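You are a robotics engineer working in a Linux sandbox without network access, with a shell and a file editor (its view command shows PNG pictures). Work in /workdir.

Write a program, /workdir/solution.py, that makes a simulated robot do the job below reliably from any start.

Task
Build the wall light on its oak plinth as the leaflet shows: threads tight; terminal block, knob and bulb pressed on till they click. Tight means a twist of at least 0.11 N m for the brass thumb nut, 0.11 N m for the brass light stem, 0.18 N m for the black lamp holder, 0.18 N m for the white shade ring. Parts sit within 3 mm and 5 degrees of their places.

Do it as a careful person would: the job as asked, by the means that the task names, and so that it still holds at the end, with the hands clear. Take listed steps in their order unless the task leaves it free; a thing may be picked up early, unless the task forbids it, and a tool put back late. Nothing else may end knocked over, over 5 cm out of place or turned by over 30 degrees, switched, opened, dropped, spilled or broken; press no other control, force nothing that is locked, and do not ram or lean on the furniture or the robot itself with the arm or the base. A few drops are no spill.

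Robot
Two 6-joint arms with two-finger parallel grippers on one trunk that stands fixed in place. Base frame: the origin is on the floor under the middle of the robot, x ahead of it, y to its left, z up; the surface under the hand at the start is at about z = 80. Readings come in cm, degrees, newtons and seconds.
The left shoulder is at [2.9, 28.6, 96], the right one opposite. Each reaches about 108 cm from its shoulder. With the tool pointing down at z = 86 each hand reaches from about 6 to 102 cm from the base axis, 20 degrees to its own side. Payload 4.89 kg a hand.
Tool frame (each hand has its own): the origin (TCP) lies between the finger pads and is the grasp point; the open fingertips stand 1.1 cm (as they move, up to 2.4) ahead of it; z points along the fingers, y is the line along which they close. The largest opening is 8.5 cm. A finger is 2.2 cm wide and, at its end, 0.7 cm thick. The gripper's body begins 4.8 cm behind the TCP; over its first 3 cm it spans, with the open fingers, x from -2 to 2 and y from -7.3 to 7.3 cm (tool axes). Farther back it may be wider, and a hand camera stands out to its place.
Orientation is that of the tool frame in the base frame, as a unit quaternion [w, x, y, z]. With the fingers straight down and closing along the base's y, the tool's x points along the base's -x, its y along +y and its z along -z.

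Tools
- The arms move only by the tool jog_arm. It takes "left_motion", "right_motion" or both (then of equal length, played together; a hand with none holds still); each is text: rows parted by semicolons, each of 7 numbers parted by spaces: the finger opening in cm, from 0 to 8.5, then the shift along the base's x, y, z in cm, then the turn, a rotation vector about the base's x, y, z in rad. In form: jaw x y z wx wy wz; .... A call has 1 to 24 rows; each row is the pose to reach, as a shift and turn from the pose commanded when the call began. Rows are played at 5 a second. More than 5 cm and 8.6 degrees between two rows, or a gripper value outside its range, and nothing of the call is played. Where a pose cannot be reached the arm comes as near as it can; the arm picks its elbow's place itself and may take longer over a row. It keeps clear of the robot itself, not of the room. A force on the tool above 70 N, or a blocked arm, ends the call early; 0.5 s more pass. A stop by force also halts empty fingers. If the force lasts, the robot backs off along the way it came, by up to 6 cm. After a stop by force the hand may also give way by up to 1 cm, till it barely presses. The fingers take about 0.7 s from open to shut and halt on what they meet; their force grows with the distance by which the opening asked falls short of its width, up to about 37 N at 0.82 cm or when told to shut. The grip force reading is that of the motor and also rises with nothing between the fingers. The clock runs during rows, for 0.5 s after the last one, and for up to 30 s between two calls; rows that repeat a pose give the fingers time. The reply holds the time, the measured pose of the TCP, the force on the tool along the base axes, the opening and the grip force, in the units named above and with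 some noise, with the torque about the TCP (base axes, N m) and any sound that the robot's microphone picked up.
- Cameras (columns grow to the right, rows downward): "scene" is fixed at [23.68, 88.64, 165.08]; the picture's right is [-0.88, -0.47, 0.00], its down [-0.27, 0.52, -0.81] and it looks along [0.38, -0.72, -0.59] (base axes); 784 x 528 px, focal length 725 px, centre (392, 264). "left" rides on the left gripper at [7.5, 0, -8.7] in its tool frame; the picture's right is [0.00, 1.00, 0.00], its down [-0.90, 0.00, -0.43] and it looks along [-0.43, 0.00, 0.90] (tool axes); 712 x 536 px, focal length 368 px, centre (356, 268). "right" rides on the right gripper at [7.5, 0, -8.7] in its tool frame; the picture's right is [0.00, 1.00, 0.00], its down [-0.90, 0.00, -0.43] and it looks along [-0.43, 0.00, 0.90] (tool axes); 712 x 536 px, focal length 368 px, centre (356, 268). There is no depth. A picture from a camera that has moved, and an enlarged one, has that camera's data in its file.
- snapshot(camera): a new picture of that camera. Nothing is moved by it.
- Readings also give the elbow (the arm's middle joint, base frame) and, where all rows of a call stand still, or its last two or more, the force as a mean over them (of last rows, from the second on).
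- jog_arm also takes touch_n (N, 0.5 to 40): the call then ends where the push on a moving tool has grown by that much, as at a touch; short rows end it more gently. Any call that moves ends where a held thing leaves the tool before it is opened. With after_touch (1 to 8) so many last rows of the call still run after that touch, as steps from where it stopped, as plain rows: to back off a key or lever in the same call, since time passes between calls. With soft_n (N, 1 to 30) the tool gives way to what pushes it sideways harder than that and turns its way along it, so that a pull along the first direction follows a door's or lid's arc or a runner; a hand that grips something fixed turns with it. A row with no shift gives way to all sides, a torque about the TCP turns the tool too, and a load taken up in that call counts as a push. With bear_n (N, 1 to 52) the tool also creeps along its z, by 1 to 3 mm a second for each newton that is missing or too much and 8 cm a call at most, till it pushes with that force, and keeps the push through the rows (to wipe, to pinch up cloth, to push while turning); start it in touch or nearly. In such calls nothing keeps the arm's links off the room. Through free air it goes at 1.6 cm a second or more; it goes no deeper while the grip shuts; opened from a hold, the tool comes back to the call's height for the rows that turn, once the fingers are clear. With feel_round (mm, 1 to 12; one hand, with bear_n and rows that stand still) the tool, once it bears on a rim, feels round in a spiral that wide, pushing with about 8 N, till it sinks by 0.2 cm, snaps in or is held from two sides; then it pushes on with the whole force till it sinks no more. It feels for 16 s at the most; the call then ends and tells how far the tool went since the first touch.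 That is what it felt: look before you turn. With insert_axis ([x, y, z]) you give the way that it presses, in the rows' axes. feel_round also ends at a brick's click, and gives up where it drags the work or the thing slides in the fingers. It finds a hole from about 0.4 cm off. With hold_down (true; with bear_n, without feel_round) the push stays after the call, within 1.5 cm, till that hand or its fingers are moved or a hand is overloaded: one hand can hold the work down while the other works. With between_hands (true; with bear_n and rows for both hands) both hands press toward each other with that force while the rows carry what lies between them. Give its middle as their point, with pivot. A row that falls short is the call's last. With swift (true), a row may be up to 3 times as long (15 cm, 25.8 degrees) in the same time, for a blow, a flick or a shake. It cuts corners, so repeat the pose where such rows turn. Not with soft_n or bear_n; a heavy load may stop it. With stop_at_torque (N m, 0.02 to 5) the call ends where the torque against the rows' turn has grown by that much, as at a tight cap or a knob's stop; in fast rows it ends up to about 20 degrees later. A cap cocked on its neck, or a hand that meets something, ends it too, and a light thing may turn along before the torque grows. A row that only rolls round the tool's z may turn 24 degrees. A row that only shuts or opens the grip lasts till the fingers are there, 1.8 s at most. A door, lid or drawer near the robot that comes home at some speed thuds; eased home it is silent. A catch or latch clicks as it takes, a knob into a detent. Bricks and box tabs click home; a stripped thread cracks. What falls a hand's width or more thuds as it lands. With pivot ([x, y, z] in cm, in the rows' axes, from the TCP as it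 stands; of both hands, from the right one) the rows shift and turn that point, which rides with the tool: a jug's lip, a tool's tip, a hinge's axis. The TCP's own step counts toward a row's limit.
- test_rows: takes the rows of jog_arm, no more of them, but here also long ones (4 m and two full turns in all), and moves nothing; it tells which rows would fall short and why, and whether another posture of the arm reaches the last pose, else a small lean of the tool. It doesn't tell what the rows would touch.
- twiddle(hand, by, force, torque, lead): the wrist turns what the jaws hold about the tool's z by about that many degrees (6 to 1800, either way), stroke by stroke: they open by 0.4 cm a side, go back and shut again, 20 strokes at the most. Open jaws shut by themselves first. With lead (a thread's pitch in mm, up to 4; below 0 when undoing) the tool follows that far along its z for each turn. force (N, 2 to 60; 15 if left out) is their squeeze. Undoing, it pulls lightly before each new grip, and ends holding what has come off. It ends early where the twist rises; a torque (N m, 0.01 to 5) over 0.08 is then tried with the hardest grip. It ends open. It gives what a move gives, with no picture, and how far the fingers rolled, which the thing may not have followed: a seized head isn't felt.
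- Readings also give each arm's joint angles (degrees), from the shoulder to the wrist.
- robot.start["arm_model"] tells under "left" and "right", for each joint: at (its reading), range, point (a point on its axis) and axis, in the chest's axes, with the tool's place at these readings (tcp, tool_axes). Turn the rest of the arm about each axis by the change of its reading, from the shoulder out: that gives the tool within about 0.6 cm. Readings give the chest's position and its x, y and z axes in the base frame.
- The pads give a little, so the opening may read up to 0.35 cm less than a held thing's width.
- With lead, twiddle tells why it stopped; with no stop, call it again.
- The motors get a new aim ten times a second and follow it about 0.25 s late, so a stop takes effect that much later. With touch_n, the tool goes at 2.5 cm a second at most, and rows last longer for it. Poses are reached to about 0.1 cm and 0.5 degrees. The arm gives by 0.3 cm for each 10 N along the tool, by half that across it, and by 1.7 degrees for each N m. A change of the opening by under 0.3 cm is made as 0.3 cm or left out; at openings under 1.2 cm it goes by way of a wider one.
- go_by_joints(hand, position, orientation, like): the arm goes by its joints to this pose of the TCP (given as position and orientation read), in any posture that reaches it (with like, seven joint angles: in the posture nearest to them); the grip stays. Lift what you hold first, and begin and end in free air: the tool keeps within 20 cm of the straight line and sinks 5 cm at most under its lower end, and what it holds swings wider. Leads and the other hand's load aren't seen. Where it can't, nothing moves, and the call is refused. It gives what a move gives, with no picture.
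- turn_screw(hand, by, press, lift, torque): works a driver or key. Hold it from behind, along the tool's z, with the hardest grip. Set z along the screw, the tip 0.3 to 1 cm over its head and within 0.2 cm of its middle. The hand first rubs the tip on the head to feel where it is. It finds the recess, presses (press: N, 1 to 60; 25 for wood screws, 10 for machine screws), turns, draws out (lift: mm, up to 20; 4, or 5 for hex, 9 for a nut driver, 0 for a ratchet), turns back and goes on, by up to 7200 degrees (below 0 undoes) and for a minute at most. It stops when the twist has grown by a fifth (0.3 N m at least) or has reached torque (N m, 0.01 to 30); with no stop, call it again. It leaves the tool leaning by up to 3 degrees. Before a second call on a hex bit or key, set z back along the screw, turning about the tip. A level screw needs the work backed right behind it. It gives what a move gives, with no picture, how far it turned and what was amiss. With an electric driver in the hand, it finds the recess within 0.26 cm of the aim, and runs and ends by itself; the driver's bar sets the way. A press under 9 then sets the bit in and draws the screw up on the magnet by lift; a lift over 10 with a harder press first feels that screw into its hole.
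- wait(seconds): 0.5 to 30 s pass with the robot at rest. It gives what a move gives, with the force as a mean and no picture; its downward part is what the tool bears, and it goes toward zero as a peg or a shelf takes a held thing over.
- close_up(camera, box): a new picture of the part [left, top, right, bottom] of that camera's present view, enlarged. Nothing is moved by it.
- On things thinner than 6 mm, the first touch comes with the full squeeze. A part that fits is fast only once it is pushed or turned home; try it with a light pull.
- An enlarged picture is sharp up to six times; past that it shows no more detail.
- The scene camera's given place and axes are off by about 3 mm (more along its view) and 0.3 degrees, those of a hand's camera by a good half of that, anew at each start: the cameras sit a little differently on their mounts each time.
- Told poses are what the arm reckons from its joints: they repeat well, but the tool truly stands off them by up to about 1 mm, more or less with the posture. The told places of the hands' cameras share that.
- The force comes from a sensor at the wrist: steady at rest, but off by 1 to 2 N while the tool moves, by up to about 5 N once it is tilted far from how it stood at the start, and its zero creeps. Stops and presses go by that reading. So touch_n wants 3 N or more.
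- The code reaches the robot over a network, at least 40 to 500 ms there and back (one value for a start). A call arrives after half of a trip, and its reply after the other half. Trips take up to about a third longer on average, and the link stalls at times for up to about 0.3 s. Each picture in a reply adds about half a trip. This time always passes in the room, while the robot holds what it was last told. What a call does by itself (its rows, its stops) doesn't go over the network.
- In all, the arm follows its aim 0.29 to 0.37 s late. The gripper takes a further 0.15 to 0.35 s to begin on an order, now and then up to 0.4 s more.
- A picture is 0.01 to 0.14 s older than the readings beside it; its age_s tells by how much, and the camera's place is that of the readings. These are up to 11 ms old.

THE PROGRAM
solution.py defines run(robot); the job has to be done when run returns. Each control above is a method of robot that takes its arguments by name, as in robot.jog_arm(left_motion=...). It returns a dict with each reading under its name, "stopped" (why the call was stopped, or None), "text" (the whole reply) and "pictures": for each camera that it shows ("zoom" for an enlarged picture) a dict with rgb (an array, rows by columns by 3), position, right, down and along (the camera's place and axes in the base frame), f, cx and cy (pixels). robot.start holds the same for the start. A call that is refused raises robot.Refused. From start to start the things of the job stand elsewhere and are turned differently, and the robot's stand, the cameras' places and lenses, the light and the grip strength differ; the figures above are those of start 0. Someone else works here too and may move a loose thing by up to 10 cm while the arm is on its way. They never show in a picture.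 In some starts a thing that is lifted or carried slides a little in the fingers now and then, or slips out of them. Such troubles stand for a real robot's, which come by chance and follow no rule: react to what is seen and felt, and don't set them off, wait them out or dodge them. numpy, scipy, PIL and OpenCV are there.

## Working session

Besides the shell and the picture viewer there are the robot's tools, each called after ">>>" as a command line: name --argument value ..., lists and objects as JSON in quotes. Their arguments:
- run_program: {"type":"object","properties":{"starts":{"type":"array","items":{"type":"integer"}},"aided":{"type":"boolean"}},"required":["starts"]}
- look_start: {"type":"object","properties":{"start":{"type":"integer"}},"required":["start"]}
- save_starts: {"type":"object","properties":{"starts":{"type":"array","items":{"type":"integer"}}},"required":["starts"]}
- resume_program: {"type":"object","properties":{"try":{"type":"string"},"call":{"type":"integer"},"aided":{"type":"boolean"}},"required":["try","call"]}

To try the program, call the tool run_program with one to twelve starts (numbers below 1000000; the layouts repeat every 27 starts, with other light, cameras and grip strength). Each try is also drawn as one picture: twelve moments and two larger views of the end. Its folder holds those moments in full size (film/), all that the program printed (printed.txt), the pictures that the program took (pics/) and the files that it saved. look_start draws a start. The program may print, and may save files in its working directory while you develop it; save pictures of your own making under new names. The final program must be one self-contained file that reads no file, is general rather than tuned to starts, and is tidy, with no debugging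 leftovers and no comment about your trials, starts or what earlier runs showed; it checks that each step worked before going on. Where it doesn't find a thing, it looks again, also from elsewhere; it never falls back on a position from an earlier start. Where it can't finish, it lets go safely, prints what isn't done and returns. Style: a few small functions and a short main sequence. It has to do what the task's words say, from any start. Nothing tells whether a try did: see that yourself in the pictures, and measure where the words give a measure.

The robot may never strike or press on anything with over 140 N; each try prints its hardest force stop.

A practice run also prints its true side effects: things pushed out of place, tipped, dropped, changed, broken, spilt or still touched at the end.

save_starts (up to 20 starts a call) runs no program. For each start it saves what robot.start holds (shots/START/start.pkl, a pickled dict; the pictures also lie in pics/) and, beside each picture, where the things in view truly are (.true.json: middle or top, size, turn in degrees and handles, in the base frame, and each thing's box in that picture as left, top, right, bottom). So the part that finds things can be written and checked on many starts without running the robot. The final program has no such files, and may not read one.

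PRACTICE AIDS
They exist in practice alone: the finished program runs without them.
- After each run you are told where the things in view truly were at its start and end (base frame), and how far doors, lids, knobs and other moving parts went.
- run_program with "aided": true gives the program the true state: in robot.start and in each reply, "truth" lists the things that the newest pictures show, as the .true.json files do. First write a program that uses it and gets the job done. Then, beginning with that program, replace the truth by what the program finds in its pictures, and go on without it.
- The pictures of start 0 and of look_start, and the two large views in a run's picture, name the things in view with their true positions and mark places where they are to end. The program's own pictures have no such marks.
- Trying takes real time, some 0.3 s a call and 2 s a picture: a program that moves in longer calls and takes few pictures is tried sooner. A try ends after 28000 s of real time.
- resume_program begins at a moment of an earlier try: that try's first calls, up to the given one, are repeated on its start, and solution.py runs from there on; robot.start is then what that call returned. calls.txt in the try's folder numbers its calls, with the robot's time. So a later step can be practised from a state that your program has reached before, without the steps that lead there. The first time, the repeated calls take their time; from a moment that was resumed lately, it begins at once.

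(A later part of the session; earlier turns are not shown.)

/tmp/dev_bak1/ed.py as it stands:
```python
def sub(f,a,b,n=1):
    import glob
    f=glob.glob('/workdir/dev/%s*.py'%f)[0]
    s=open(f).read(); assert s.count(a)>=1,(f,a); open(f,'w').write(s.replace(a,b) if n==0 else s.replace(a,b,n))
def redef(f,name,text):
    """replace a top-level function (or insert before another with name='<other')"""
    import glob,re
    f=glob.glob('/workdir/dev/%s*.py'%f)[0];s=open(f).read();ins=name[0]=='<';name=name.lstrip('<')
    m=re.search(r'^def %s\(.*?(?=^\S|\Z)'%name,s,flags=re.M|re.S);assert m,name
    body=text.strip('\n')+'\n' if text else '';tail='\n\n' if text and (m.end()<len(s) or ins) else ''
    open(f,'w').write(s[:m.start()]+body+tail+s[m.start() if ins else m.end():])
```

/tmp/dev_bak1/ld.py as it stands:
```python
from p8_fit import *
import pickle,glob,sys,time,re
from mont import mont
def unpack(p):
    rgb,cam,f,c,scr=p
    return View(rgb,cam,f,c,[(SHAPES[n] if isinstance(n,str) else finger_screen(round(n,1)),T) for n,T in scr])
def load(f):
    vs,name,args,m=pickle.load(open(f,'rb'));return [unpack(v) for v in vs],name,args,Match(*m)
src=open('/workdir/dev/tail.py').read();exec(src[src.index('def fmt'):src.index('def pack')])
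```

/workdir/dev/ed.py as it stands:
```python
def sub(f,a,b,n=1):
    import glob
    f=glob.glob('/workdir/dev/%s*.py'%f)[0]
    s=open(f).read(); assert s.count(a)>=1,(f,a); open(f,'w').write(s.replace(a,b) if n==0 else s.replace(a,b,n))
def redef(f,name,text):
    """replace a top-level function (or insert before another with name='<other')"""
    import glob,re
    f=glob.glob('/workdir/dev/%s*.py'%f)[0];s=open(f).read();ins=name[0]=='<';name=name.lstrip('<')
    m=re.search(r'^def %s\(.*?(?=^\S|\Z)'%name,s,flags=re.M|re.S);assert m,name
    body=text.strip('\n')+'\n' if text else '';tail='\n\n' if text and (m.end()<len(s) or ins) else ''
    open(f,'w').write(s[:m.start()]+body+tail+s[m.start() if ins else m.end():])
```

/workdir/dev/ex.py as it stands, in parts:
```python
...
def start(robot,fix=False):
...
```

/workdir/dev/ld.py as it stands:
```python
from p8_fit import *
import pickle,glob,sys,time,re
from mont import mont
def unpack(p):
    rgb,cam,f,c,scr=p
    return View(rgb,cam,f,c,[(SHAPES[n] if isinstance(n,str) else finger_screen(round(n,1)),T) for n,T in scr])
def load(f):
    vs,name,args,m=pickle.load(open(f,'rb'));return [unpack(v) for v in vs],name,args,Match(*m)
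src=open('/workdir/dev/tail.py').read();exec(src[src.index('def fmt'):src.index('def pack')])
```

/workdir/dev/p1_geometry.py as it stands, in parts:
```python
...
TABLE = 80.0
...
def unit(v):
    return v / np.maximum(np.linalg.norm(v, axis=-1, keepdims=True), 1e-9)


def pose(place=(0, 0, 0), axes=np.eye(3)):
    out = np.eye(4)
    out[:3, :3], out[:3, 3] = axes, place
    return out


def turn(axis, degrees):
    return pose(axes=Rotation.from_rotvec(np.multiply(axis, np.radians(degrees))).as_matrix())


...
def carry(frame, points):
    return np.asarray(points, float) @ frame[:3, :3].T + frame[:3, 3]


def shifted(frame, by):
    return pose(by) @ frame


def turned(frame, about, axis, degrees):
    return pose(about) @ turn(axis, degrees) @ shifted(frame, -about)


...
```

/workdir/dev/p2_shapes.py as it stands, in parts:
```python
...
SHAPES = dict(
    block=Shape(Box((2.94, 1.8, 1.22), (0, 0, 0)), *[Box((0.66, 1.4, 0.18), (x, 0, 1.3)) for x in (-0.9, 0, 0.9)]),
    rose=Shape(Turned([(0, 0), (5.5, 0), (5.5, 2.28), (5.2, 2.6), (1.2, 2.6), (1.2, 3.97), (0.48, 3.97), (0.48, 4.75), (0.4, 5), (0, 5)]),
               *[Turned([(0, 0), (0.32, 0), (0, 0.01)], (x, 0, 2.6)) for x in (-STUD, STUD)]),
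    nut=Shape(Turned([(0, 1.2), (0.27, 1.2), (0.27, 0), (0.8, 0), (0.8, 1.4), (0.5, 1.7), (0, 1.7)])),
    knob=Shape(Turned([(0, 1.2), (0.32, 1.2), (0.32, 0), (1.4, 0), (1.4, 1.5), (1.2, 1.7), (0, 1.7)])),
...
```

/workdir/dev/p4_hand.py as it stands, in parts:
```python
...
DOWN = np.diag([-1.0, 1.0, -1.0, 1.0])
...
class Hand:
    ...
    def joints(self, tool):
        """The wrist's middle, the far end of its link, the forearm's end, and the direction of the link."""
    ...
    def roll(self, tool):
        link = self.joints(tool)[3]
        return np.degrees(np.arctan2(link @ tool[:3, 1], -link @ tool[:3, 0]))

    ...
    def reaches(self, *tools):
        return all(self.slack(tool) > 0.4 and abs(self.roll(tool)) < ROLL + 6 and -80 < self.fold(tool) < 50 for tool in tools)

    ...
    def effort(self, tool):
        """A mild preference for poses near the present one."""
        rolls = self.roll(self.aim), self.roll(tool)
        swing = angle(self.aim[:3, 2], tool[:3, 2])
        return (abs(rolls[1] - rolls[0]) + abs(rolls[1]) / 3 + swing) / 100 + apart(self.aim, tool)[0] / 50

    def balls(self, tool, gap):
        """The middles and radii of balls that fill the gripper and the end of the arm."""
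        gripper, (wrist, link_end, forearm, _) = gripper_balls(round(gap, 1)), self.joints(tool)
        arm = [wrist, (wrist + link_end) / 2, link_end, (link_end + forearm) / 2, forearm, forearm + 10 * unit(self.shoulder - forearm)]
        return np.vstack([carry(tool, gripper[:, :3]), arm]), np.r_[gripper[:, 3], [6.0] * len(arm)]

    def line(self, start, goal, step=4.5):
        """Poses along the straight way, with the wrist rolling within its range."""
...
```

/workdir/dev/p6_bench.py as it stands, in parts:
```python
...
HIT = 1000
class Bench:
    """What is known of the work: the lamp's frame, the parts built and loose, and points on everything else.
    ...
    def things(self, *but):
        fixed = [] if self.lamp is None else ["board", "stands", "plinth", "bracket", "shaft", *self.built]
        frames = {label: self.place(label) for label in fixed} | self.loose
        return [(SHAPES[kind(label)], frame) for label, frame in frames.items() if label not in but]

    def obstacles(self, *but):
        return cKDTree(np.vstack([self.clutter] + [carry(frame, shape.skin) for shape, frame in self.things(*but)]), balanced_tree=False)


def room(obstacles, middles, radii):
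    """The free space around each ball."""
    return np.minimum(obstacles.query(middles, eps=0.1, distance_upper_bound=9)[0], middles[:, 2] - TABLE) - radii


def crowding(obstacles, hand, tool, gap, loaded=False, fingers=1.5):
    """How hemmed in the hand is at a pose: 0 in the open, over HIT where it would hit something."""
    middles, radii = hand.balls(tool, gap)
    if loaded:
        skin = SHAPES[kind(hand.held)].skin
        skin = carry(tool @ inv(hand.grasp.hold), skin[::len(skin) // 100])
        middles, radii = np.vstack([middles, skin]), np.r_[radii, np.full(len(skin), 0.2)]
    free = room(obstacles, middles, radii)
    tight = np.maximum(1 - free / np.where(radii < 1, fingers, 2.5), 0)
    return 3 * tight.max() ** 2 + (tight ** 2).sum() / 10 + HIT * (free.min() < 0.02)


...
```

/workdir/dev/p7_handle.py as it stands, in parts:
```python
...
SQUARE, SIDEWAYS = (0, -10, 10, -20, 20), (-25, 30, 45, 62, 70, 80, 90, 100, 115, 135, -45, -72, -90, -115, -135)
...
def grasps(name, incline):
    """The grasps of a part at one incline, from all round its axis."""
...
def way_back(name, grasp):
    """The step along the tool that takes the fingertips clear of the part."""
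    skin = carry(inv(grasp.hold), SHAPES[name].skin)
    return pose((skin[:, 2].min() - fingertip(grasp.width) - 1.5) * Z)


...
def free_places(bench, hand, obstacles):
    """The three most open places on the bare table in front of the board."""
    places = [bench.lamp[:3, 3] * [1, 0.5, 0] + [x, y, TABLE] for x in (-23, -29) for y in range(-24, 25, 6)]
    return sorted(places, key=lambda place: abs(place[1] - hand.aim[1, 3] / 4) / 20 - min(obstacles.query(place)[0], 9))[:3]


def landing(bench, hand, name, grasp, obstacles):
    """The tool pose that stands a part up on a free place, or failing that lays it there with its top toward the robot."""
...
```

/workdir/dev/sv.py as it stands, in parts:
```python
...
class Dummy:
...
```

View /workdir/runs/021_start255/film.png

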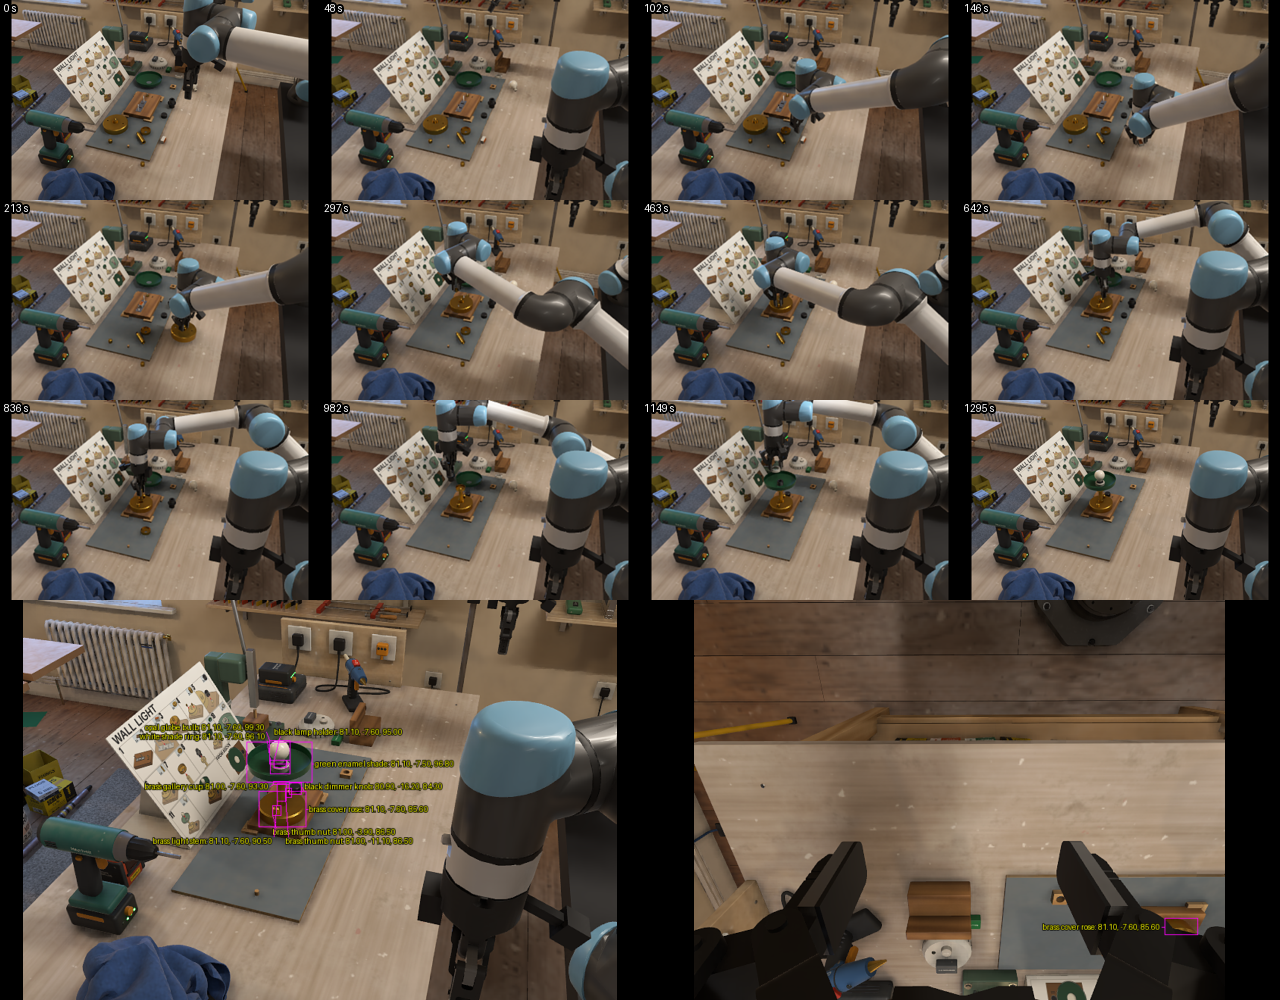

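```bash
cd /workdir/dev; cat > /tmp/cl.py <<'E'
from ld import *
ims=[]
for s in (255,245,253,244,250,254):
    st=sorted(glob.glob(f'../runs/021_start{s}/state*.pkl'))[1]
    lamp,built,loose,cl,*_=pickle.load(open(st,'rb'))
    p=cl-lamp[:3,3]*[1,1,0]
    p=p[(p[:,1]>20)&(p[:,1]<60)&(p[:,0]<17.5)]
    im=np.full((420,800,3),255,np.uint8)
    for x,y,z in p[np.argsort(p[:,2])]:
        c=cv2.applyColorMap(np.uint8([[np.clip((z-80)*10,0,255)]]),cv2.COLORMAP_JET)[0,0].tolist()
        cv2.circle(im,(int((x+20)*10),int((60-y)*10)),1,c,-1)
        if abs(y-38.5)<4: cv2.circle(im,(400+int((x+20)*10),int((115-z)*10)),1,c,-1)
    for k in range(0,800,50): cv2.line(im,(k,400),(k,420),(0,0,0))
    cv2.putText(im,str(s),(5,20),0,.6,(0,0,0),1); ims.append(im)
cv2.imwrite('/tmp/cl.png',np.vstack([np.hstack(ims[k:k+2]) for k in (0,2,4)]))
E
PYTHONPATH=.:$PYTHONPATH OMP_NUM_THREADS=1 python3 /tmp/cl.py; ls ../runs/021_start255/pics | head -40 | tr '\n' ' '
```

```text
000_left.json 000_left.png 000_right.json 000_right.png 000_scene.json 000_scene.png 001_zoom.json 001_zoom.png 002_zoom.json 002_zoom.png 008_left.json 008_left.png 011_left.json 011_left.png 015_left.json 015_left.png 018_left.json 018_left.png 022_left.json 022_left.png 025_left.json 025_left.png 029_left.json 029_left.png 032_left.json 032_left.png 038_right.json 038_right.png 042_right.json 042_right.png 046_right.json 046_right.png 049_right.json 049_right.png 053_right.json 053_right.png 056_right.json 056_right.png 060_right.json 060_right.png 
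```

View /tmp/cl.png

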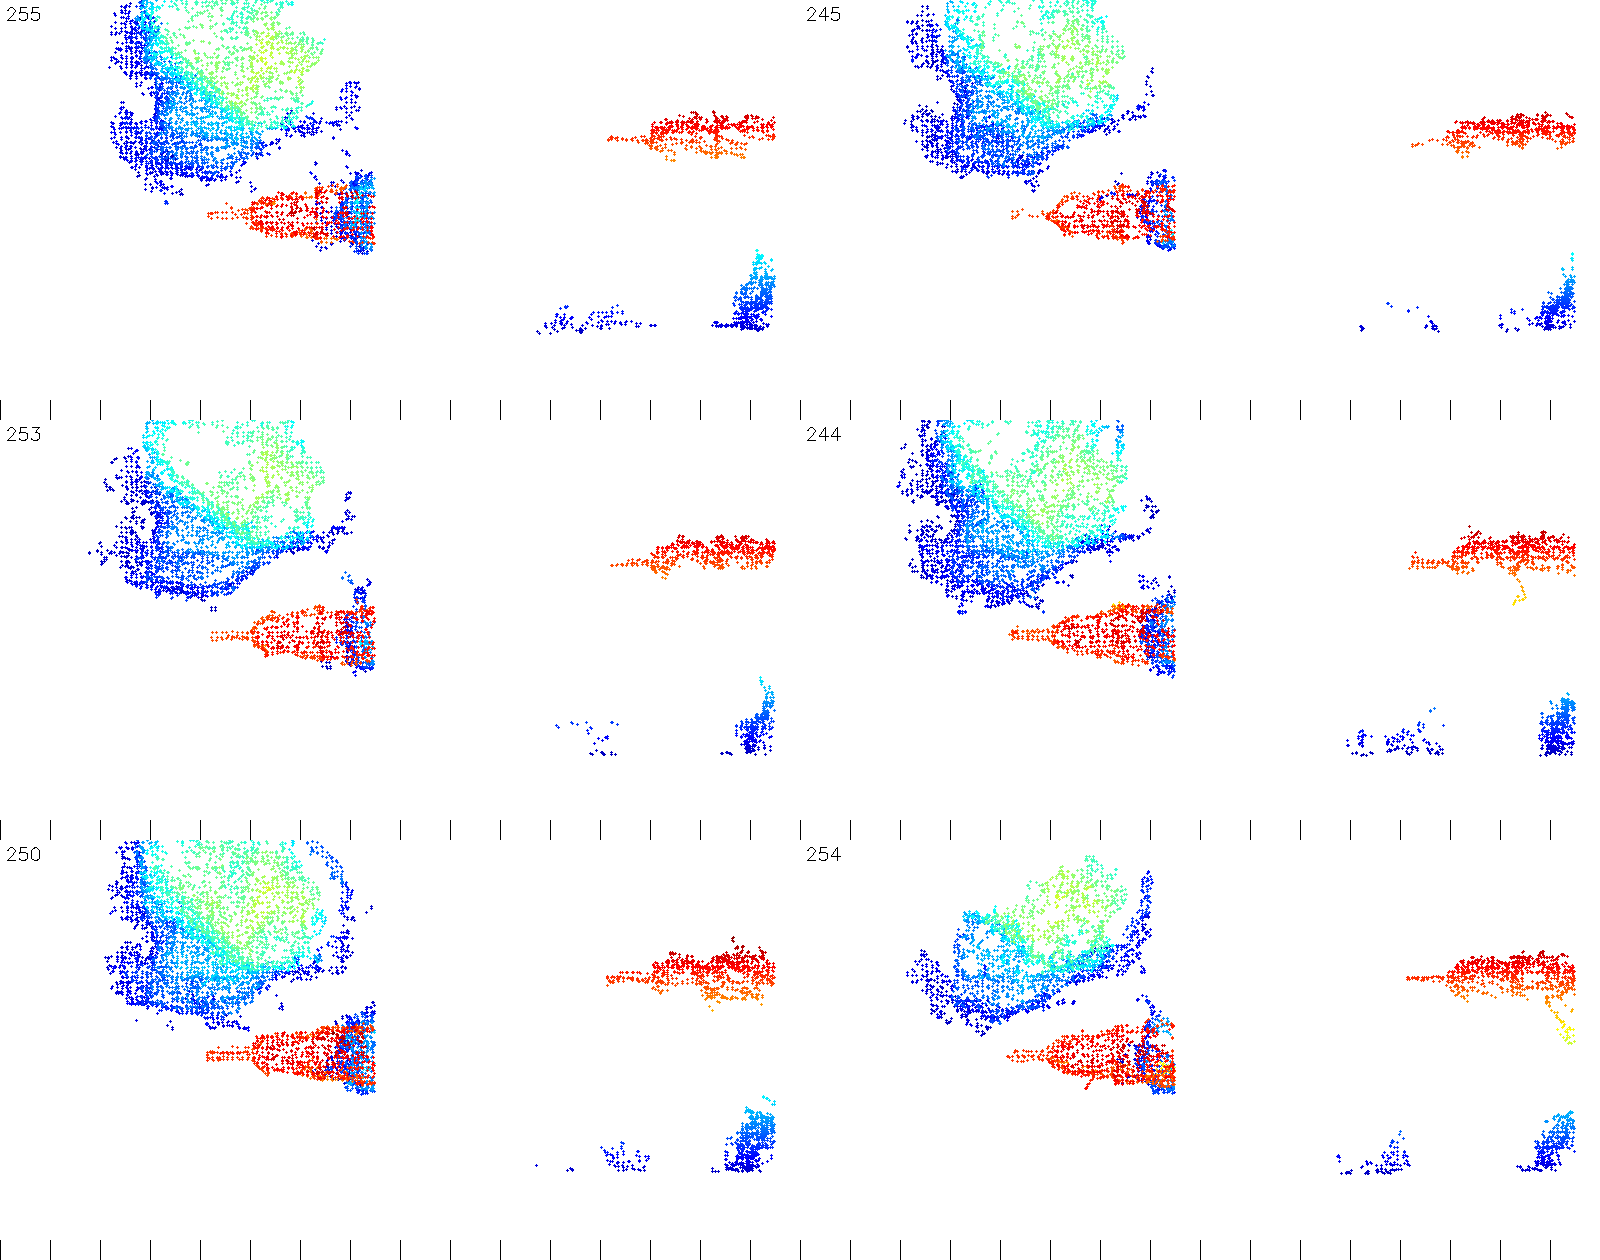

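```bash
cd /workdir/dev; cat > t_near.py <<'E'
from ld import *
from sv import Dummy
run,s=sys.argv[1:3]
d=f'../runs/{run}_start{s}'
lamp,built,loose,cl,*_=pickle.load(open(sorted(glob.glob(d+'/state*.pkl'))[1],'rb'))
tree=cKDTree(cl[(cl[:,2]>95)&(cl[:,0]<lamp[0,3]+17)&(cl[:,1]>lamp[1,3]+25)])
b=Bench(Dummy()); H=dict(l=b.hands[0],r=b.hands[1]); cur={}
for line in open(d+'/log.txt'):
    m=re.match(r'  #(\d+) t(\d+) \(\d+s\) (.) n(\d+) \[(.*?)\] (.*?) -> p\[(.*?)\] tilt(\S+) j6 (\S+) gap(\S+) g\d+ (.*)',line)
    if not m: continue
    n,t,side,rows,row,opt,p,tilt,j6,gap,rest=m.groups(); h=H[side]; row=np.array(row.split(),float); p=np.array(p.split(','),float)
    prev=cur.get(side,pose(p-row[1:4])@DOWN)
    T=pose(p,Rotation.from_rotvec(row[4:]).as_matrix()@prev[:3,:3])
    if float(tilt)<1.5: T=pose(p)@DOWN
    T=T@turn(Z,float(j6)-h.roll(T)); cur[side]=T
    def clear(T):
        mid,rad=h.balls(T,float(gap)); f=tree.query(mid)[0]-rad; return round(f.min(),1),int(f.argmin())-len(f)
    e=clear(T); w=min(clear(x) for x in h.line(prev,T,1))
    if min(e[0],w[0])<float(sys.argv[3]): print(n,t,side,'n'+rows,p,tilt,j6,'end',e,'line',w,opt,rest[:60])
E
OMP_NUM_THREADS=1 python3 t_near.py 021 255 5; echo; OMP_NUM_THREADS=1 python3 t_near.py 021 245 3; echo;  OMP_NUM_THREADS=1 python3 t_near.py 021 253 3
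```

```text
69 122 l n14 [59.63  9.1  83.81] 70.0 14 end (np.float64(0.2), -2) line (np.float64(0.2), -2)  F[-2.7, 2.1, -1.5] M[-0.18, 0.01, 0.51]  left joints allow a
71 124 l n5 [59.64  9.07 83.23] 70.8 14 end (np.float64(-0.2), -2) line (np.float64(-0.2), -2) {'touch_n': 4} F[-12.1, 0.8, 7.7] M[0.09, -0.64, 0.73] stopped in row 4 (le
72 126 l n15 [59.67  9.09 83.26] 70.7 14 end (np.float64(-0.3), -2) line (np.float64(-0.3), -2) {'touch_n': 3} F[-3.1, 2.1, -1.1] M[-0.19, -0.03, 0.54] stopped in row 1 (l
73 128 l n1 [59.67  9.1  83.23] 70.6 14 end (np.float64(-0.3), -2) line (np.float64(-0.3), -2)  F[-3.4, 2.2, -1.1] M[-0.18, -0.05, 0.56]  left joints allow 
74 130 l n4 [61.86 10.35 84.07] 70.6 13 end (np.float64(-2.2), -3) line (np.float64(-2.2), -3)  F[-3.3, 2.4, -1.7] M[-0.22, 0.01, 0.59]  left joints allow a
76 135 l n12 [59.89  5.45 87.47] 0.2 22 end (np.float64(23.9), -2) line (np.float64(-0.7), -2) {'touch_n': 5} F[-0.8, -0.6, 0.9] M[0.09, -0.11, 0.0]  left joints allow a 
146 278 l n18 [87.94 13.92 86.16] 0.5 10 end (np.float64(3.5), -2) line (np.float64(3.5), -2)  F[0.4, -0.4, 0.2] M[0.06, 0.04, 0.0]  left joints allow a tu
149 281 l n4 [88.04 19.23 86.17] 0.3 7 end (np.float64(3.7), -2) line (np.float64(3.3), -2)  F[0.5, -0.2, 0.2] M[0.02, 0.06, 0.01]  left joints allow a t
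152 286 l n3 [85.79 16.65 86.53] 0.2 8 end (np.float64(4.4), -2) line (np.float64(3.8), -2)  F[0.3, -1.2, 0.2] M[0.16, 0.03, 0.0]  left joints allow a tu
153 288 l n7 [85.82 16.63 83.96] 0.2 8 end (np.float64(2.1), -2) line (np.float64(2.1), -2) {'touch_n': 6} F[0.3, 0.1, 0.8] M[-0.02, 0.04, 0.0]  left joints allow a tu
154 290 l n1 [85.82 16.63 83.97] 0.2 8 end (np.float64(2.1), -2) line (np.float64(2.1), -2)  F[0.0, 0.1, 1.1] M[-0.02, -0.01, 0.01]  left joints allow a 
155 292 l n5 [85.69 16.73 87.5 ] 0.2 8 end (np.float64(5.3), -2) line (np.float64(2.9), -2)  F[-0.2, -0.1, 0.5] M[0.02, -0.04, 0.0]  left joints allow a 

338 624 l n18 [86.74 36.22 85.03] 45.2 -123 end (np.float64(6.7), -13) line (np.float64(2.4), -14)  F[-1.5, -1.4, 0.6] M[0.11, -0.11, -0.05]  left joints allow 
344 635 l n24 [90.13 38.26 87.05] 30.7 53 end (np.float64(0.8), -8) line (np.float64(0.8), -8)  F[-0.6, -1.6, 0.1] M[0.21, -0.07, 0.02]  left joints allow a
345 637 l n5 [90.06 38.43 84.46] 30.0 61 end (np.float64(1.4), -2) line (np.float64(1.3), -8)  F[-1.0, -1.6, 0.2] M[0.2, -0.12, -0.01]  left joints allow a
346 640 l n7 [90.59 39.65 82.13] 30.0 60 end (np.float64(0.7), -2) line (np.float64(0.7), -2) {'touch_n': 6} F[-1.1, -1.6, 0.5] M[0.18, -0.12, 0.0]  left joints allow a 
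347 642 l n1 [90.63 39.65 82.16] 30.0 60 end (np.float64(0.6), -2) line (np.float64(0.6), -2)  F[-0.8, -1.1, 0.3] M[0.15, -0.08, -0.01]  left joints allow 
348 644 l n5 [90.03 38.4  85.47] 30.0 61 end (np.float64(1.6), -8) line (np.float64(0.8), -2)  F[-1.0, -1.3, -1.3] M[0.23, -0.14, -0.01]  left joints allow
350 649 l n16 [58.28 13.18 84.34] 0.3 61 end (np.float64(27.1), -2) line (np.float64(1.7), -8)  F[-0.3, -0.7, -1.1] M[0.09, -0.02, 0.01]  left joints allow 
424 797 l n12 [81.22 34.39 86.31] 0.1 56 end (np.float64(2.5), -10) line (np.float64(2.5), -10)  F[-0.1, -0.8, -1.1] M[0.11, -0.02, 0.01]  left joints allow 
427 799 l n4 [76.55 37.08 86.31] 0.1 53 end (np.float64(2.8), -10) line (np.float64(2.1), -11)  F[0.3, -0.7, -1.1] M[0.1, 0.05, 0.01]  left joints allow a t
430 803 l n3 [78.04 34.2  84.94] 0.3 56 end (np.float64(3.4), -10) line (np.float64(2.8), -10)  F[-0.3, -0.2, -1.5] M[0.02, -0.03, 0.01]  left joints allow 

109 190 l n4 [90.89 29.11 84.41] 20.2 -117 end (np.float64(2.0), -2) line (np.float64(2.0), -2)  F[0.5, -2.2, -0.4] M[0.32, 0.03, 0.07]  left joints allow a 
112 194 l n6 [90.3  33.73 85.67] 0.3 -108 end (np.float64(0.9), -10) line (np.float64(0.9), -10)  F[-0.4, -0.8, -0.3] M[0.12, -0.07, 0.06]  left joints allow 
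113 197 l n7 [90.27 33.7  83.04] 0.3 -108 end (np.float64(0.6), -9) line (np.float64(0.6), -9) {'touch_n': 6} F[0.7, -0.6, -0.4] M[0.11, 0.1, 0.04]  left joints allow a t
114 198 l n1 [90.27 33.7  83.04] 0.3 -108 end (np.float64(0.6), -9) line (np.float64(0.6), -9)  F[0.4, -1.0, -0.2] M[0.14, 0.06, 0.04]  left joints allow a 
115 200 l n5 [90.3  33.66 86.5 ] 0.1 -108 end (np.float64(1.2), -10) line (np.float64(0.8), -10)  F[0.6, -0.8, -2.4] M[-0.1, 0.14, 0.0]  left joints allow a t
117 204 l n10 [90.   33.11 86.65] 0.1 -109 end (np.float64(1.8), -10) line (np.float64(1.8), -10) {'touch_n': 5} F[-1.8, -2.3, -2.5] M[0.13, -0.15, 0.08] stopped in row 1 (l
119 208 l n13 [57.93 13.32 85.05] 0.1 -109 end (np.float64(27.6), -2) line (np.float64(2.4), -10)  F[0.1, 0.2, 0.1] M[-0.03, 0.0, 0.05]  left joints allow a tu
```

```bash
cd /workdir/dev; cat >> t_near.py <<'E'
    if n in sys.argv[4:]:
        w,le,fa,link=h.joints(T); side=unit(fa-le); q=tree.data[tree.query(fa)[1]]-fa
        print('   nearest to forearm end: out %.1f radial %.1f'%(q@side,np.linalg.norm(q-side*(q@side))),fa.round(1),(q+fa).round(1))
        mid,rad=h.balls(T,float(gap)); f=cKDTree(cl).query(mid)[0]-rad; k=np.argsort(f)[:4]; print('   all clutter',[(int(i-len(f)),round(f[i],1),cl[cKDTree(cl).query(mid[i])[1]].round(1)) for i in k])
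E
OMP_NUM_THREADS=1 python3 t_near.py 021 255 -9 69 71 74; echo; OMP_NUM_THREADS=1 python3 t_near.py 021 245 -9 344 345 346 348; echo;  OMP_NUM_THREADS=1 python3 t_near.py 021 253 -9 113 115; cat t_plan.py; python3 -c "
import pickle;d=pickle.load(open('/workdir/shots/0/start.pkl','rb'));print(d['arm_model']['left'])"
```

```text
   nearest to forearm end: out -2.4 radial 5.8 [ 76.5  34.3 101.3] [ 82.   31.3 101. ]
   all clutter [(-2, np.float64(0.2), array([ 82. ,  31.3, 101. ])), (-3, np.float64(1.0), array([ 82. ,  30.9, 100.9])), (-5, np.float64(6.0), array([ 82. ,  30.9, 100.9])), (-4, np.float64(6.1), array([ 82. ,  30.9, 100.9]))]
   nearest to forearm end: out -2.5 radial 5.2 [ 77.1  34.3 100.2] [ 82.   31.3 101. ]
   all clutter [(-2, np.float64(-0.2), array([ 82. ,  31.3, 101. ])), (-3, np.float64(0.5), array([ 82. ,  30.9, 100.9])), (-4, np.float64(5.8), array([ 82. ,  30.9, 100.9])), (-5, np.float64(6.3), array([ 82. ,  30.9, 100.9]))]
   nearest to forearm end: out -4.0 radial 3.0 [ 79.3  35.6 100.8] [ 82.   31.3 101. ]
   all clutter [(-3, np.float64(-2.2), array([ 82. ,  30.9, 100.9])), (-2, np.float64(-0.9), array([ 82. ,  31.3, 101. ])), (-4, np.float64(3.5), array([ 82.3,  30.8, 101.1])), (-5, np.float64(4.3), array([ 82.3,  30.8, 101.1]))]

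   nearest to forearm end: out -0.0 radial 8.5 [ 75.4  40.8 105.6] [ 82.2  40.6 100.5]
   all clutter [(-8, np.float64(0.8), array([ 82.6,  40.7, 100.4])), (-2, np.float64(2.5), array([ 82.2,  40.6, 100.5])), (-7, np.float64(2.5), array([ 87.4,  38.9, 100.3])), (-52, np.float64(2.6), array([95.8, 40.3, 85.8]))]
   nearest to forearm end: out -0.4 radial 7.4 [ 75.3  41.1 103.1] [ 82.2  40.6 100.5]
   all clutter [(-51, np.float64(0.8), array([95.4, 40.5, 84.8])), (-46, np.float64(0.9), array([95.4, 40.5, 84.8])), (-52, np.float64(1.3), array([95.4, 40.5, 84.8])), (-45, np.float64(1.3), array([95.8, 40.3, 85.8]))]
   nearest to forearm end: out -0.9 radial 6.6 [ 75.6  42.2 100.7] [ 82.2  41.3 100.4]
   all clutter [(-46, np.float64(-0.2), array([94.9, 41.3, 83.2])), (-45, np.float64(0.2), array([95.2, 41.4, 83.8])), (-48, np.float64(0.2), array([93.7, 43. , 83.2])), (-40, np.float64(0.3), array([93.7, 43. , 83.2]))]
   nearest to forearm end: out -0.4 radial 7.8 [ 75.3  41.1 104.1] [ 82.2  40.6 100.5]
   all clutter [(-51, np.float64(1.3), array([95.4, 40.5, 84.8])), (-46, np.float64(1.5), array([95.4, 40.5, 84.8])), (-8, np.float64(1.6), array([87.2, 39.9, 99.3])), (-2, np.float64(1.8), array([ 82.2,  40.6, 100.5]))]

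   nearest to forearm end: out -5.3 radial 7.3 [ 79.5  46.5 107.2] [ 82.2  41.3 100.4]
   all clutter [(-9, np.float64(0.6), array([ 91.3,  38.7, 101.3])), (-10, np.float64(0.9), array([ 91.6,  38.7, 100.9])), (-3, np.float64(1.2), array([ 82.2,  40.8, 100.5])), (-6, np.float64(1.5), array([ 89.3,  40. , 103.3]))]
   nearest to forearm end: out -5.3 radial 10.6 [ 79.5  46.4 110.7] [ 82.2  41.3 100.4]
   all clutter [(-10, np.float64(1.2), array([ 91.3,  38.7, 101.3])), (-11, np.float64(1.5), array([ 91.1,  38.9, 100.6])), (-13, np.float64(2.2), array([99. , 34.5, 94.1])), (-9, np.float64(2.5), array([ 89.3,  40. , 103.3]))]
from sv import *
def true_scene(s):
    b=Bench(Dummy());px,py=PL[str(s%27)];b.lamp=pose((px,py+2.5,83.1))@turn(Z,90)
    lamp,_,cl=pickle.load(open('/tmp/scene137.pkl','rb'));cl=carry(b.lamp@inv(lamp),cl);b.clutter=cl[(cl[:,0]>px-14)|(cl[:,2]>86)]
    for n,c,y,t in parts(s):
        l=n if n!='nut' else 'nut1' if 'nut1' not in b.loose else 'nut2'
        T=pose(c)@turn(Z,y)@turn(X,t)@pose(-(SHAPES[n].low+SHAPES[n].high)/2)
        if t>4 and n not in KEYED: T=T@turn(Z,heading(T[2]))
        b.loose[l]=T
    k=cKDTree(np.vstack([carry(f,SHAPES[kind(l)].skin) for l,f in b.loose.items()]));b.clutter=b.clutter[k.query(b.clutter)[0]>1]
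    return b
if __name__=='__main__':
  for s in [int(a) for a in sys.argv[1:]]:
    b=true_scene(s);t=time.time();o=[]
    for l in STEPS:
        if l not in b.loose: continue
        h=picker(b,l)
        for x in b.hands: x.aim=x.rest
        h.aim=pose(b.loose[l][:3,3]+6*Z)@DOWN
        try:
            h,g,op,d=best_grasp(b,l);m=''
            if not d: m='*' if angle((landing(b,h,kind(l),g,b.obstacles(l))@inv(g.hold))[:3,2],Z)<5 else '**'
            if g.incline or m: o.append('%s:%s%d%s%s t%.0f h%.1f m%.1f'%(l,h.side[0],g.incline,m,'s'*g.shallow,angle((b.loose[l]@g.hold)[:3,2],-Z),carry(g.hold,fingertip(g.width)*Z)[2],op-g.width))
        except Mishap: o.append(l+':NONE')
        del b.loose[l];b.built.append(l)
    print(s,PL[str(s)],'%.0fs'%(time.time()-t),' '.join(o),flush=True)
{'at': [13.04, 9.64, 0.0, 84.69, 94.33, 89.97, 13.14], 'range': [[-170.0, 170.0], [-95.0, 112.0], [0.0, 0.0], [2.0, 164.0], [-66.0, 273.0], [-170.0, 170.0], [-175.0, 175.0]], 'point': [[6.0, 42.0, 0.0], [2.89, 28.56, 0.0], [2.89, 28.56, 0.0], [12.78, 39.71, 41.9], [50.86, 30.89, 38.94], [47.99, 18.52, 38.94], [57.73, 16.26, 28.94]], 'axis': [[0.0, 0.0, -1.0], [0.2257, 0.9742, 0.0], [0.0, 0.0, 0.0], [0.2257, 0.9742, 0.0], [-0.2257, -0.9742, 0.0], [0.9742, -0.2257, 0.0001], [0.0, 0.0006, 1.0]], 'slides': [False, False, False, False, False, False, False], 'tcp': [57.73, 16.25, 14.74], 'tool_axes': [[-1.0, -0.0018, 0.0], [-0.0018, 1.0, -0.0006], [0.0, -0.0006, -1.0]]}
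```

```bash
cd /workdir/dev; ls /tmp/scene137.pkl; (OMP_NUM_THREADS=1 python3 t_plan.py $(seq 0 26) > /tmp/plan_before.txt; cat /tmp/plan_before.txt)
```

```text
/tmp/scene137.pkl
0 [81.0, -10.0] 4s rose:l-10* t10 h3.0 m1.6 stem:l80*s t18 h4.3 m0.8 bulb:r-10 t57 h3.2 m1.6
1 [81.0, -5.0] 4s stem:l80* t10 h3.0 m1.6
2 [81.0, 0.0] 4s block:l-20* t12 h1.0 m1.6 nut2:l-20* t20 h1.0 m1.6 stem:l100**s t18 h3.1 m1.6 ring:r0* t0 h0.4 m1.6 bulb:r-25 t42 h3.2 m1.6
3 [86.0, 5.0] 3s stem:l80* t10 h4.2 m1.6 ring:l-10 t10 h0.5 m1.6 bulb:r-25 t25 h3.2 m1.6
4 [81.0, -10.0] 4s rose:l0* t0 h2.8 m1.6 stem:r80* t10 h4.2 m1.6
5 [81.0, 5.0] 4s stem:l80* t5 h3.0 m1.6 ring:r20* t4 h0.7 m1.6 bulb:r-10 t57 h3.2 m1.6
6 [86.0, 5.0] 4s block:l-20* t7 h1.0 m1.6 stem:l80* t20 h3.0 m1.6 ring:r-10* t6 h0.5 m1.6 bulb:r-25 t42 h3.2 m1.6
7 [76.0, -10.0] 5s nut1:l-20* t20 h1.0 m1.6 stem:l80* t10 h3.0 m1.6
8 [86.0, -10.0] 4s rose:l-10* t10 h3.0 m1.6 nut1:l0* t0 h0.6 m1.6 stem:r80* t10 h3.0 m1.6 cup:l0* t14 h0.4 m1.6 ring:r-10 t10 h0.5 m1.6 bulb:r-25s t57 h3.4 m1.6
9 [86.0, 10.0] 5s stem:l90** t5 h3.3 m1.6 ring:r0* t0 h0.4 m1.6 bulb:r-25 t42 h3.2 m1.6
10 [81.0, 0.0] 6s stem:l80* t18 h3.0 m1.6 bulb:r-10 t57 h3.2 m1.6
11 [81.0, 10.0] 5s stem:l70* t20 h1.7 m1.6 bulb:r-25 t42 h3.2 m1.6
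12 [81.0, -10.0] 4s block:l70* t20 h1.0 m1.6 rose:l0* t0 h2.8 m1.6 stem:r80* t10 h3.0 m1.6 bulb:r-25 t42 h3.2 m1.6
13 [81.0, 5.0] 4s block:l-20* t14 h1.0 m1.6 stem:l80* t10 h3.0 m1.6 bulb:r-10 t10 h3.2 m1.6
14 [86.0, -5.0] 4s rose:l0* t0 h2.8 m1.6 nut1:l-10 t10 h0.8 m1.6 nut2:l0* t0 h0.6 m1.6 stem:l70* t41 h1.7 m1.6 cup:l-10 t10 h0.5 m1.6 holder:r30* t46 h3.5 m1.6 ring:r-10 t10 h0.5 m1.6 bulb:r-10 t10 h3.2 m1.6
15 [81.0, 10.0] 4s nut2:l70* t20 h1.2 m1.6 stem:l80* t10 h4.2 m1.6 bulb:r-25 t42 h3.2 m1.6
16 [76.0, 0.0] 4s stem:l80* t10 h3.0 m1.6
17 [86.0, 5.0] 4s stem:l70* t20 h1.7 m1.6 cup:l-20* t1 h0.7 m1.6 ring:r-10* t9 h0.5 m1.6 bulb:r-25 t42 h3.2 m1.6
18 [86.0, 0.0] 3s nut2:l-10 t10 h0.8 m1.6 stem:l80* t10 h4.2 m1.6 cup:l-10 t10 h0.5 m1.6 holder:l-10 t10 h3.0 m1.6 ring:r-10 t10 h0.5 m1.6 bulb:l-25 t42 h3.2 m1.6
19 [86, -5] 4s block:l70* t20 h1.0 m1.6 rose:l0* t0 h2.8 m1.6 nut1:l-10 t10 h0.8 m1.6 stem:l80* t10 h3.0 m1.6 cup:l-10 t7 h0.5 m1.6 holder:r-10 t10 h3.0 m1.6 ring:r-10 t10 h0.5 m1.6 bulb:r-25 t42 h3.2 m1.6
20 [81.0, -5.0] 5s block:l20* t3 h1.0 m1.6 nut2:l70* t20 h1.2 m1.6 stem:r80* t10 h4.2 m1.6
21 [76.0, 5.0] 4s block:l-20* t20 h1.0 m0.8 stem:l70* t20 h4.2 m1.6 bulb:r-10 t57 h3.2 m1.6
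22 [86.0, 5.0] 3s stem:l80* t10 h4.2 m1.6 holder:l-45* t29 h3.5 m1.6 ring:l-10 t11 h0.5 m1.6 bulb:r-25 t25 h3.2 m1.6
23 [81.0, 0.0] 4s block:l-20* t14 h1.0 m1.6 stem:l80* t10 h3.0 m1.6 ring:r0* t0 h0.4 m1.6 bulb:r-25 t42 h3.2 m1.6
24 [81.0, 0.0] 4s block:l20* t7 h1.0 m1.6 stem:l80* t10 h3.0 m1.6 ring:r0* t0 h0.4 m1.6 bulb:r-25 t42 h3.2 m1.6
25 [86.0, 5.0] 3s nut1:l-20* t20 h1.0 m1.6 stem:l80* t10 h4.2 m1.6 ring:l-10 t10 h0.5 m1.6 bulb:r-25 t25 h3.2 m1.6
26 [81.0, 0.0] 4s stem:l80* t10 h3.0 m1.6 ring:r0* t0 h0.4 m1.6 bulb:r-10 t10 h3.2 m1.6
```

```bash
cd /workdir/dev; cat > /tmp/e4.py <<'E'
from ed import *
redef('p6_','room','''def room(obstacles, middles, radii):
    """The free space around each ball; the big ones are to keep a margin from things."""
    return np.minimum(obstacles.query(middles, eps=0.1, distance_upper_bound=10)[0] - 0.8 * (radii > 2.5), middles[:, 2] - TABLE) - radii
''')
redef('p7_','landing','''def landing(bench, hand, name, grasp, obstacles):
    """The tool pose that stands a part up on a free place, or failing that lays it there with its top toward the robot."""
    up, shape, back = unit(grasp.hold[:3, 2] * [-1, -1, 0]), SHAPES[name], way_back(name, grasp)
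    lying = pose(axes=[-Z, np.cross(Z, up), up]) @ pose(-shape.middle)
    for attitude, spins in [(pose(), range(0, 360, 30))] + [(lying, range(-45, 46, 15))] * (grasp.incline in SIDEWAYS):
        attitude = shifted(attitude, -carry(attitude, shape.skin)[:, 2].min() * Z)
        tools = [pose(place) @ turn(Z, spin) @ attitude @ grasp.hold for place in free_places(bench, hand, obstacles) for spin in spins]
        options = [(hand.effort(tool) + sum(crowding(obstacles, hand, at, grasp.width + 1.6, fingers=0.5) for at in (tool, tool @ back)), tool)
                   for tool in tools if hand.reaches(tool)]
        cost, tool = min(options, key=lambda option: option[0], default=(HIT, None))
        if cost < 13:
            return tool
    return None
''')
E
PYTHONPATH=.:$PYTHONPATH python3 /tmp/e4.py; OMP_NUM_THREADS=1 python3 t_plan.py $(seq 0 13) > /tmp/pa1.txt & OMP_NUM_THREADS=1 python3 t_plan.py $(seq 14 26) > /tmp/pa2.txt; wait; cat /tmp/pa1.txt /tmp/pa2.txt > /tmp/plan_after.txt; diff <(sed -E 's/ [0-9]+s / /' /tmp/plan_before.txt) <(sed -E 's/ [0-9]+s / /' /tmp/plan_after.txt); awk '{printf $4" "}' /tmp/plan_after.txt
```

```text
1c1
< 0 [81.0, -10.0] rose:l-10* t10 h3.0 m1.6 stem:l80*s t18 h4.3 m0.8 bulb:r-10 t57 h3.2 m1.6
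---
> 0 [81.0, -10.0] rose:l-10* t10 h3.0 m1.6 stem:l80*s t18 h3.1 m0.8 bulb:r-10 t57 h3.2 m1.6
3c3
< 2 [81.0, 0.0] block:l-20* t12 h1.0 m1.6 nut2:l-20* t20 h1.0 m1.6 stem:l100**s t18 h3.1 m1.6 ring:r0* t0 h0.4 m1.6 bulb:r-25 t42 h3.2 m1.6
---
> 2 [81.0, 0.0] block:l-20* t12 h1.0 m1.6 nut2:l-20* t20 h1.0 m1.6 stem:l-90**s t45 h3.3 m0.8 ring:r0* t0 h0.4 m1.6 bulb:r-25 t42 h3.2 m1.6
5c5
< 4 [81.0, -10.0] rose:l0* t0 h2.8 m1.6 stem:r80* t10 h4.2 m1.6
---
> 4 [81.0, -10.0] block:l-10* t10 h0.8 m1.6 rose:l0* t0 h2.8 m1.6 stem:r80* t10 h3.0 m1.6
9c9
< 8 [86.0, -10.0] rose:l-10* t10 h3.0 m1.6 nut1:l0* t0 h0.6 m1.6 stem:r80* t10 h3.0 m1.6 cup:l0* t14 h0.4 m1.6 ring:r-10 t10 h0.5 m1.6 bulb:r-25s t57 h3.4 m1.6
---
> 8 [86.0, -10.0] rose:l-10* t10 h3.0 m1.6 nut1:l0* t0 h0.6 m1.6 stem:r80* t10 h3.0 m1.6 cup:l0* t14 h0.4 m1.6 ring:r-10 t10 h0.5 m1.6 bulb:r80* t1 h4.0 m1.6
11c11
< 10 [81.0, 0.0] stem:l80* t18 h3.0 m1.6 bulb:r-10 t57 h3.2 m1.6
---
> 10 [81.0, 0.0] nut1:l-10* t10 h0.8 m1.6 stem:l80* t18 h3.0 m1.6 bulb:r-10 t57 h3.2 m1.6
18c18
< 17 [86.0, 5.0] stem:l70* t20 h1.7 m1.6 cup:l-20* t1 h0.7 m1.6 ring:r-10* t9 h0.5 m1.6 bulb:r-25 t42 h3.2 m1.6
---
> 17 [86.0, 5.0] stem:l80* t10 h3.0 m0.8 cup:l-20* t1 h0.7 m1.6 ring:r-10* t9 h0.5 m1.6 bulb:r-25 t42 h3.2 m1.6
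22c22
< 21 [76.0, 5.0] block:l-20* t20 h1.0 m0.8 stem:l70* t20 h4.2 m1.6 bulb:r-10 t57 h3.2 m1.6
---
> 21 [76.0, 5.0] block:l-20* t20 h1.0 m0.8 stem:l80*s t18 h3.1 m1.6 bulb:r-10 t57 h3.2 m1.6
27c27
< 26 [81.0, 0.0] stem:l80* t10 h3.0 m1.6 ring:r0* t0 h0.4 m1.6 bulb:r-10 t10 h3.2 m1.6
---
> 26 [81.0, 0.0] stem:l80* t18 h3.0 m1.6 ring:r0* t0 h0.4 m1.6 bulb:r-10 t10 h3.2 m1.6
5s 4s 4s 4s 4s 4s 4s 5s 4s 5s 9s 5s 4s 4s 5s 4s 5s 5s 3s 5s 7s 5s 4s 4s 4s 4s 6s 
```

```bash
cd /workdir/dev; grep -n "room(" p*.py; cat > /tmp/e5.py <<'E'
from ed import *
redef('p6_','room','')
sub('p6_','''    free = room(obstacles, middles, radii)
''','''    clear = obstacles.query(middles, eps=0.03, distance_upper_bound=9)[0] - radii
    free, near_miss = np.minimum(clear, middles[:, 2] - radii - TABLE), clear[radii > 2.5].min() < 0.9
''')
sub('p6_','''/ 10 + HIT * (free.min() < 0.02)''','''/ 10 + 15 * near_miss + HIT * (free.min() < 0.02)''')
E
PYTHONPATH=.:$PYTHONPATH python3 /tmp/e5.py; sed -n 42,62p p6_bench.py;  OMP_NUM_THREADS=1 python3 t_plan.py $(seq 0 13) > /tmp/pa1.txt & OMP_NUM_THREADS=1 python3 t_plan.py $(seq 14 26) > /tmp/pa2.txt; wait; cat /tmp/pa1.txt /tmp/pa2.txt > /tmp/plan_after.txt; diff <(sed -E 's/ [0-9]+s / /' /tmp/plan_before.txt) <(sed -E 's/ [0-9]+s / /' /tmp/plan_after.txt) | grep '>'; awk '{printf $4" "}' /tmp/plan_after.txt
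```

```text
p6_bench.py:48:def room(obstacles, middles, radii):
p6_bench.py:60:    free = room(obstacles, middles, radii)
        return [(SHAPES[kind(label)], frame) for label, frame in frames.items() if label not in but]

    def obstacles(self, *but):
        return cKDTree(np.vstack([self.clutter] + [carry(frame, shape.skin) for shape, frame in self.things(*but)]), balanced_tree=False)


def crowding(obstacles, hand, tool, gap, loaded=False, fingers=1.5):
    """How hemmed in the hand is at a pose: 0 in the open, over HIT where it would hit something."""
    middles, radii = hand.balls(tool, gap)
    if loaded:
        skin = SHAPES[kind(hand.held)].skin
        skin = carry(tool @ inv(hand.grasp.hold), skin[::len(skin) // 100])
        middles, radii = np.vstack([middles, skin]), np.r_[radii, np.full(len(skin), 0.2)]
    clear = obstacles.query(middles, eps=0.03, distance_upper_bound=9)[0] - radii
    free, near_miss = np.minimum(clear, middles[:, 2] - radii - TABLE), clear[radii > 2.5].min() < 0.9
    tight = np.maximum(1 - free / np.where(radii < 1, fingers, 2.5), 0)
    return 3 * tight.max() ** 2 + (tight ** 2).sum() / 10 + 15 * near_miss + HIT * (free.min() < 0.02)


def travel(bench, hand, goal, jaw=None):
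    """Takes the hand to the goal by a way that is clear, for the fingers as they are and as they will be, and not needlessly high."""
> 2 [81.0, 0.0] block:l-20* t12 h1.0 m1.6 nut2:l-20* t20 h1.0 m1.6 stem:l-90**s t45 h3.3 m0.8 ring:r0* t0 h0.4 m1.6 bulb:r-25 t42 h3.2 m1.6
> 4 [81.0, -10.0] block:l-10* t10 h0.8 m1.6 rose:l0* t0 h2.8 m1.6 stem:r80* t10 h3.0 m1.6
> 8 [86.0, -10.0] rose:l-10* t10 h3.0 m1.6 nut1:l0* t0 h0.6 m1.6 stem:r80* t10 h4.2 m1.6 cup:l0* t14 h0.4 m1.6 ring:r-10 t10 h0.5 m1.6 bulb:r80* t1 h4.0 m1.6
> 10 [81.0, 0.0] nut1:l-10* t10 h0.8 m1.6 stem:l80* t18 h3.0 m1.6 bulb:r-10 t57 h3.2 m1.6
> 21 [76.0, 5.0] block:l-20* t20 h1.0 m0.8 stem:l80*s t18 h3.1 m1.6 bulb:r-10 t57 h3.2 m1.6
> 26 [81.0, 0.0] stem:l80* t18 h3.0 m1.6 ring:r0* t0 h0.4 m1.6 bulb:r-10 t10 h3.2 m1.6
5s 5s 4s 4s 5s 4s 5s 6s 4s 6s 9s 5s 5s 4s 5s 5s 5s 5s 4s 5s 7s 5s 4s 4s 4s 4s 6s 
```

```bash
cd /workdir/dev; cat > /tmp/w.py <<'E'
from ld import *
from sv import Dummy
lamp,built,loose,cl,*_=pickle.load(open('../runs/021_start253/state0104.pkl','rb'))
b=Bench(Dummy()); b.lamp,b.built,b.loose,b.clutter=lamp,built,loose,cl; del b.loose['nut1']
h=b.hands[0]; T=pose((90.3,33.66,86.5))@DOWN; T=T@turn(Z,-108-h.roll(T)); h.aim=h.pose=T; h.gap=1.51; h.held='nut1'; h.grasp=next(grasps('nut',0))
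G_=turned(shifted(T,(-15.96,-28.94,7.61)),T[:3,3]+(-15.96,-28.94,7.61),Z,-15)
ob=b.obstacles()
for t in h.line(T,G_,2):
    mid,rad=h.balls(t,1.5); d,i=ob.query(mid); f=d-rad; k=f.argmin(); print(t[:3,3].round(1),round(crowding(ob,h,t,1.5,True),1),k-len(f),round(f[k],2),ob.data[i[k]].round(1))
E
PYTHONPATH=.:$PYTHONPATH OMP_NUM_THREADS=1 python3 /tmp/w.py; grep -n "^#11[5-7]" ../runs/021_start253/log.txt | cut -c1-300
```

```text
[89.4 32.  86.9] 0.0 -10 3.1 [ 87.6  38.9 101.8]
[88.4 30.3 87.4] 0.0 -13 4.03 [99.  32.5 94.1]
[87.5 28.6 87.8] 0.0 -32 4.54 [87.9 29.8 80.9]
[86.5 26.9 88.3] 0.0 -51 4.98 [84.7 27.4 80.9]
[85.6 25.1 88.7] 0.0 -31 5.43 [86.7 26.6 80.9]
[84.7 23.4 89.2] 0.0 -20 5.88 [85.9 23.  80.9]
[83.7 21.7 89.6] 0.0 -27 6.33 [85.5 21.1 80.9]
[82.8 20.  90.1] 0.0 -30 6.77 [83.5 20.3 80.9]
[81.9 18.3 90.5] 0.0 -51 6.47 [77.3 18.4 82.3]
[80.9 16.6 91. ] 0.0 -51 6.41 [77.4 17.2 82.4]
[80.  14.9 91.4] 0.0 -51 6.68 [77.4 16.4 82.4]
[79.  13.2 91.9] 0.0 -48 5.96 [79.2  7.7 85.4]
[78.1 11.5 92.3] 0.0 -27 5.22 [80.   7.6 85.7]
[77.2  9.8 92.8] 0.0 -27 4.88 [80.8  6.2 86.9]
[76.2  8.1 93.2] 0.0 -27 5.03 [80.8  6.1 86.9]
[75.3  6.4 93.7] 0.0 -27 5.56 [77.2  5.6 85.7]
[74.3  4.7 94.1] 0.0 -27 5.96 [80.5  2.5 88.1]
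116:#115 t200 r319 > aim_at_place left
118:#117 t204 r329 ! aim_at_place the arm was stopped on its way
119:#117 t204 r329 > free_hands
120:#117 t204 r329 > set_down left
```

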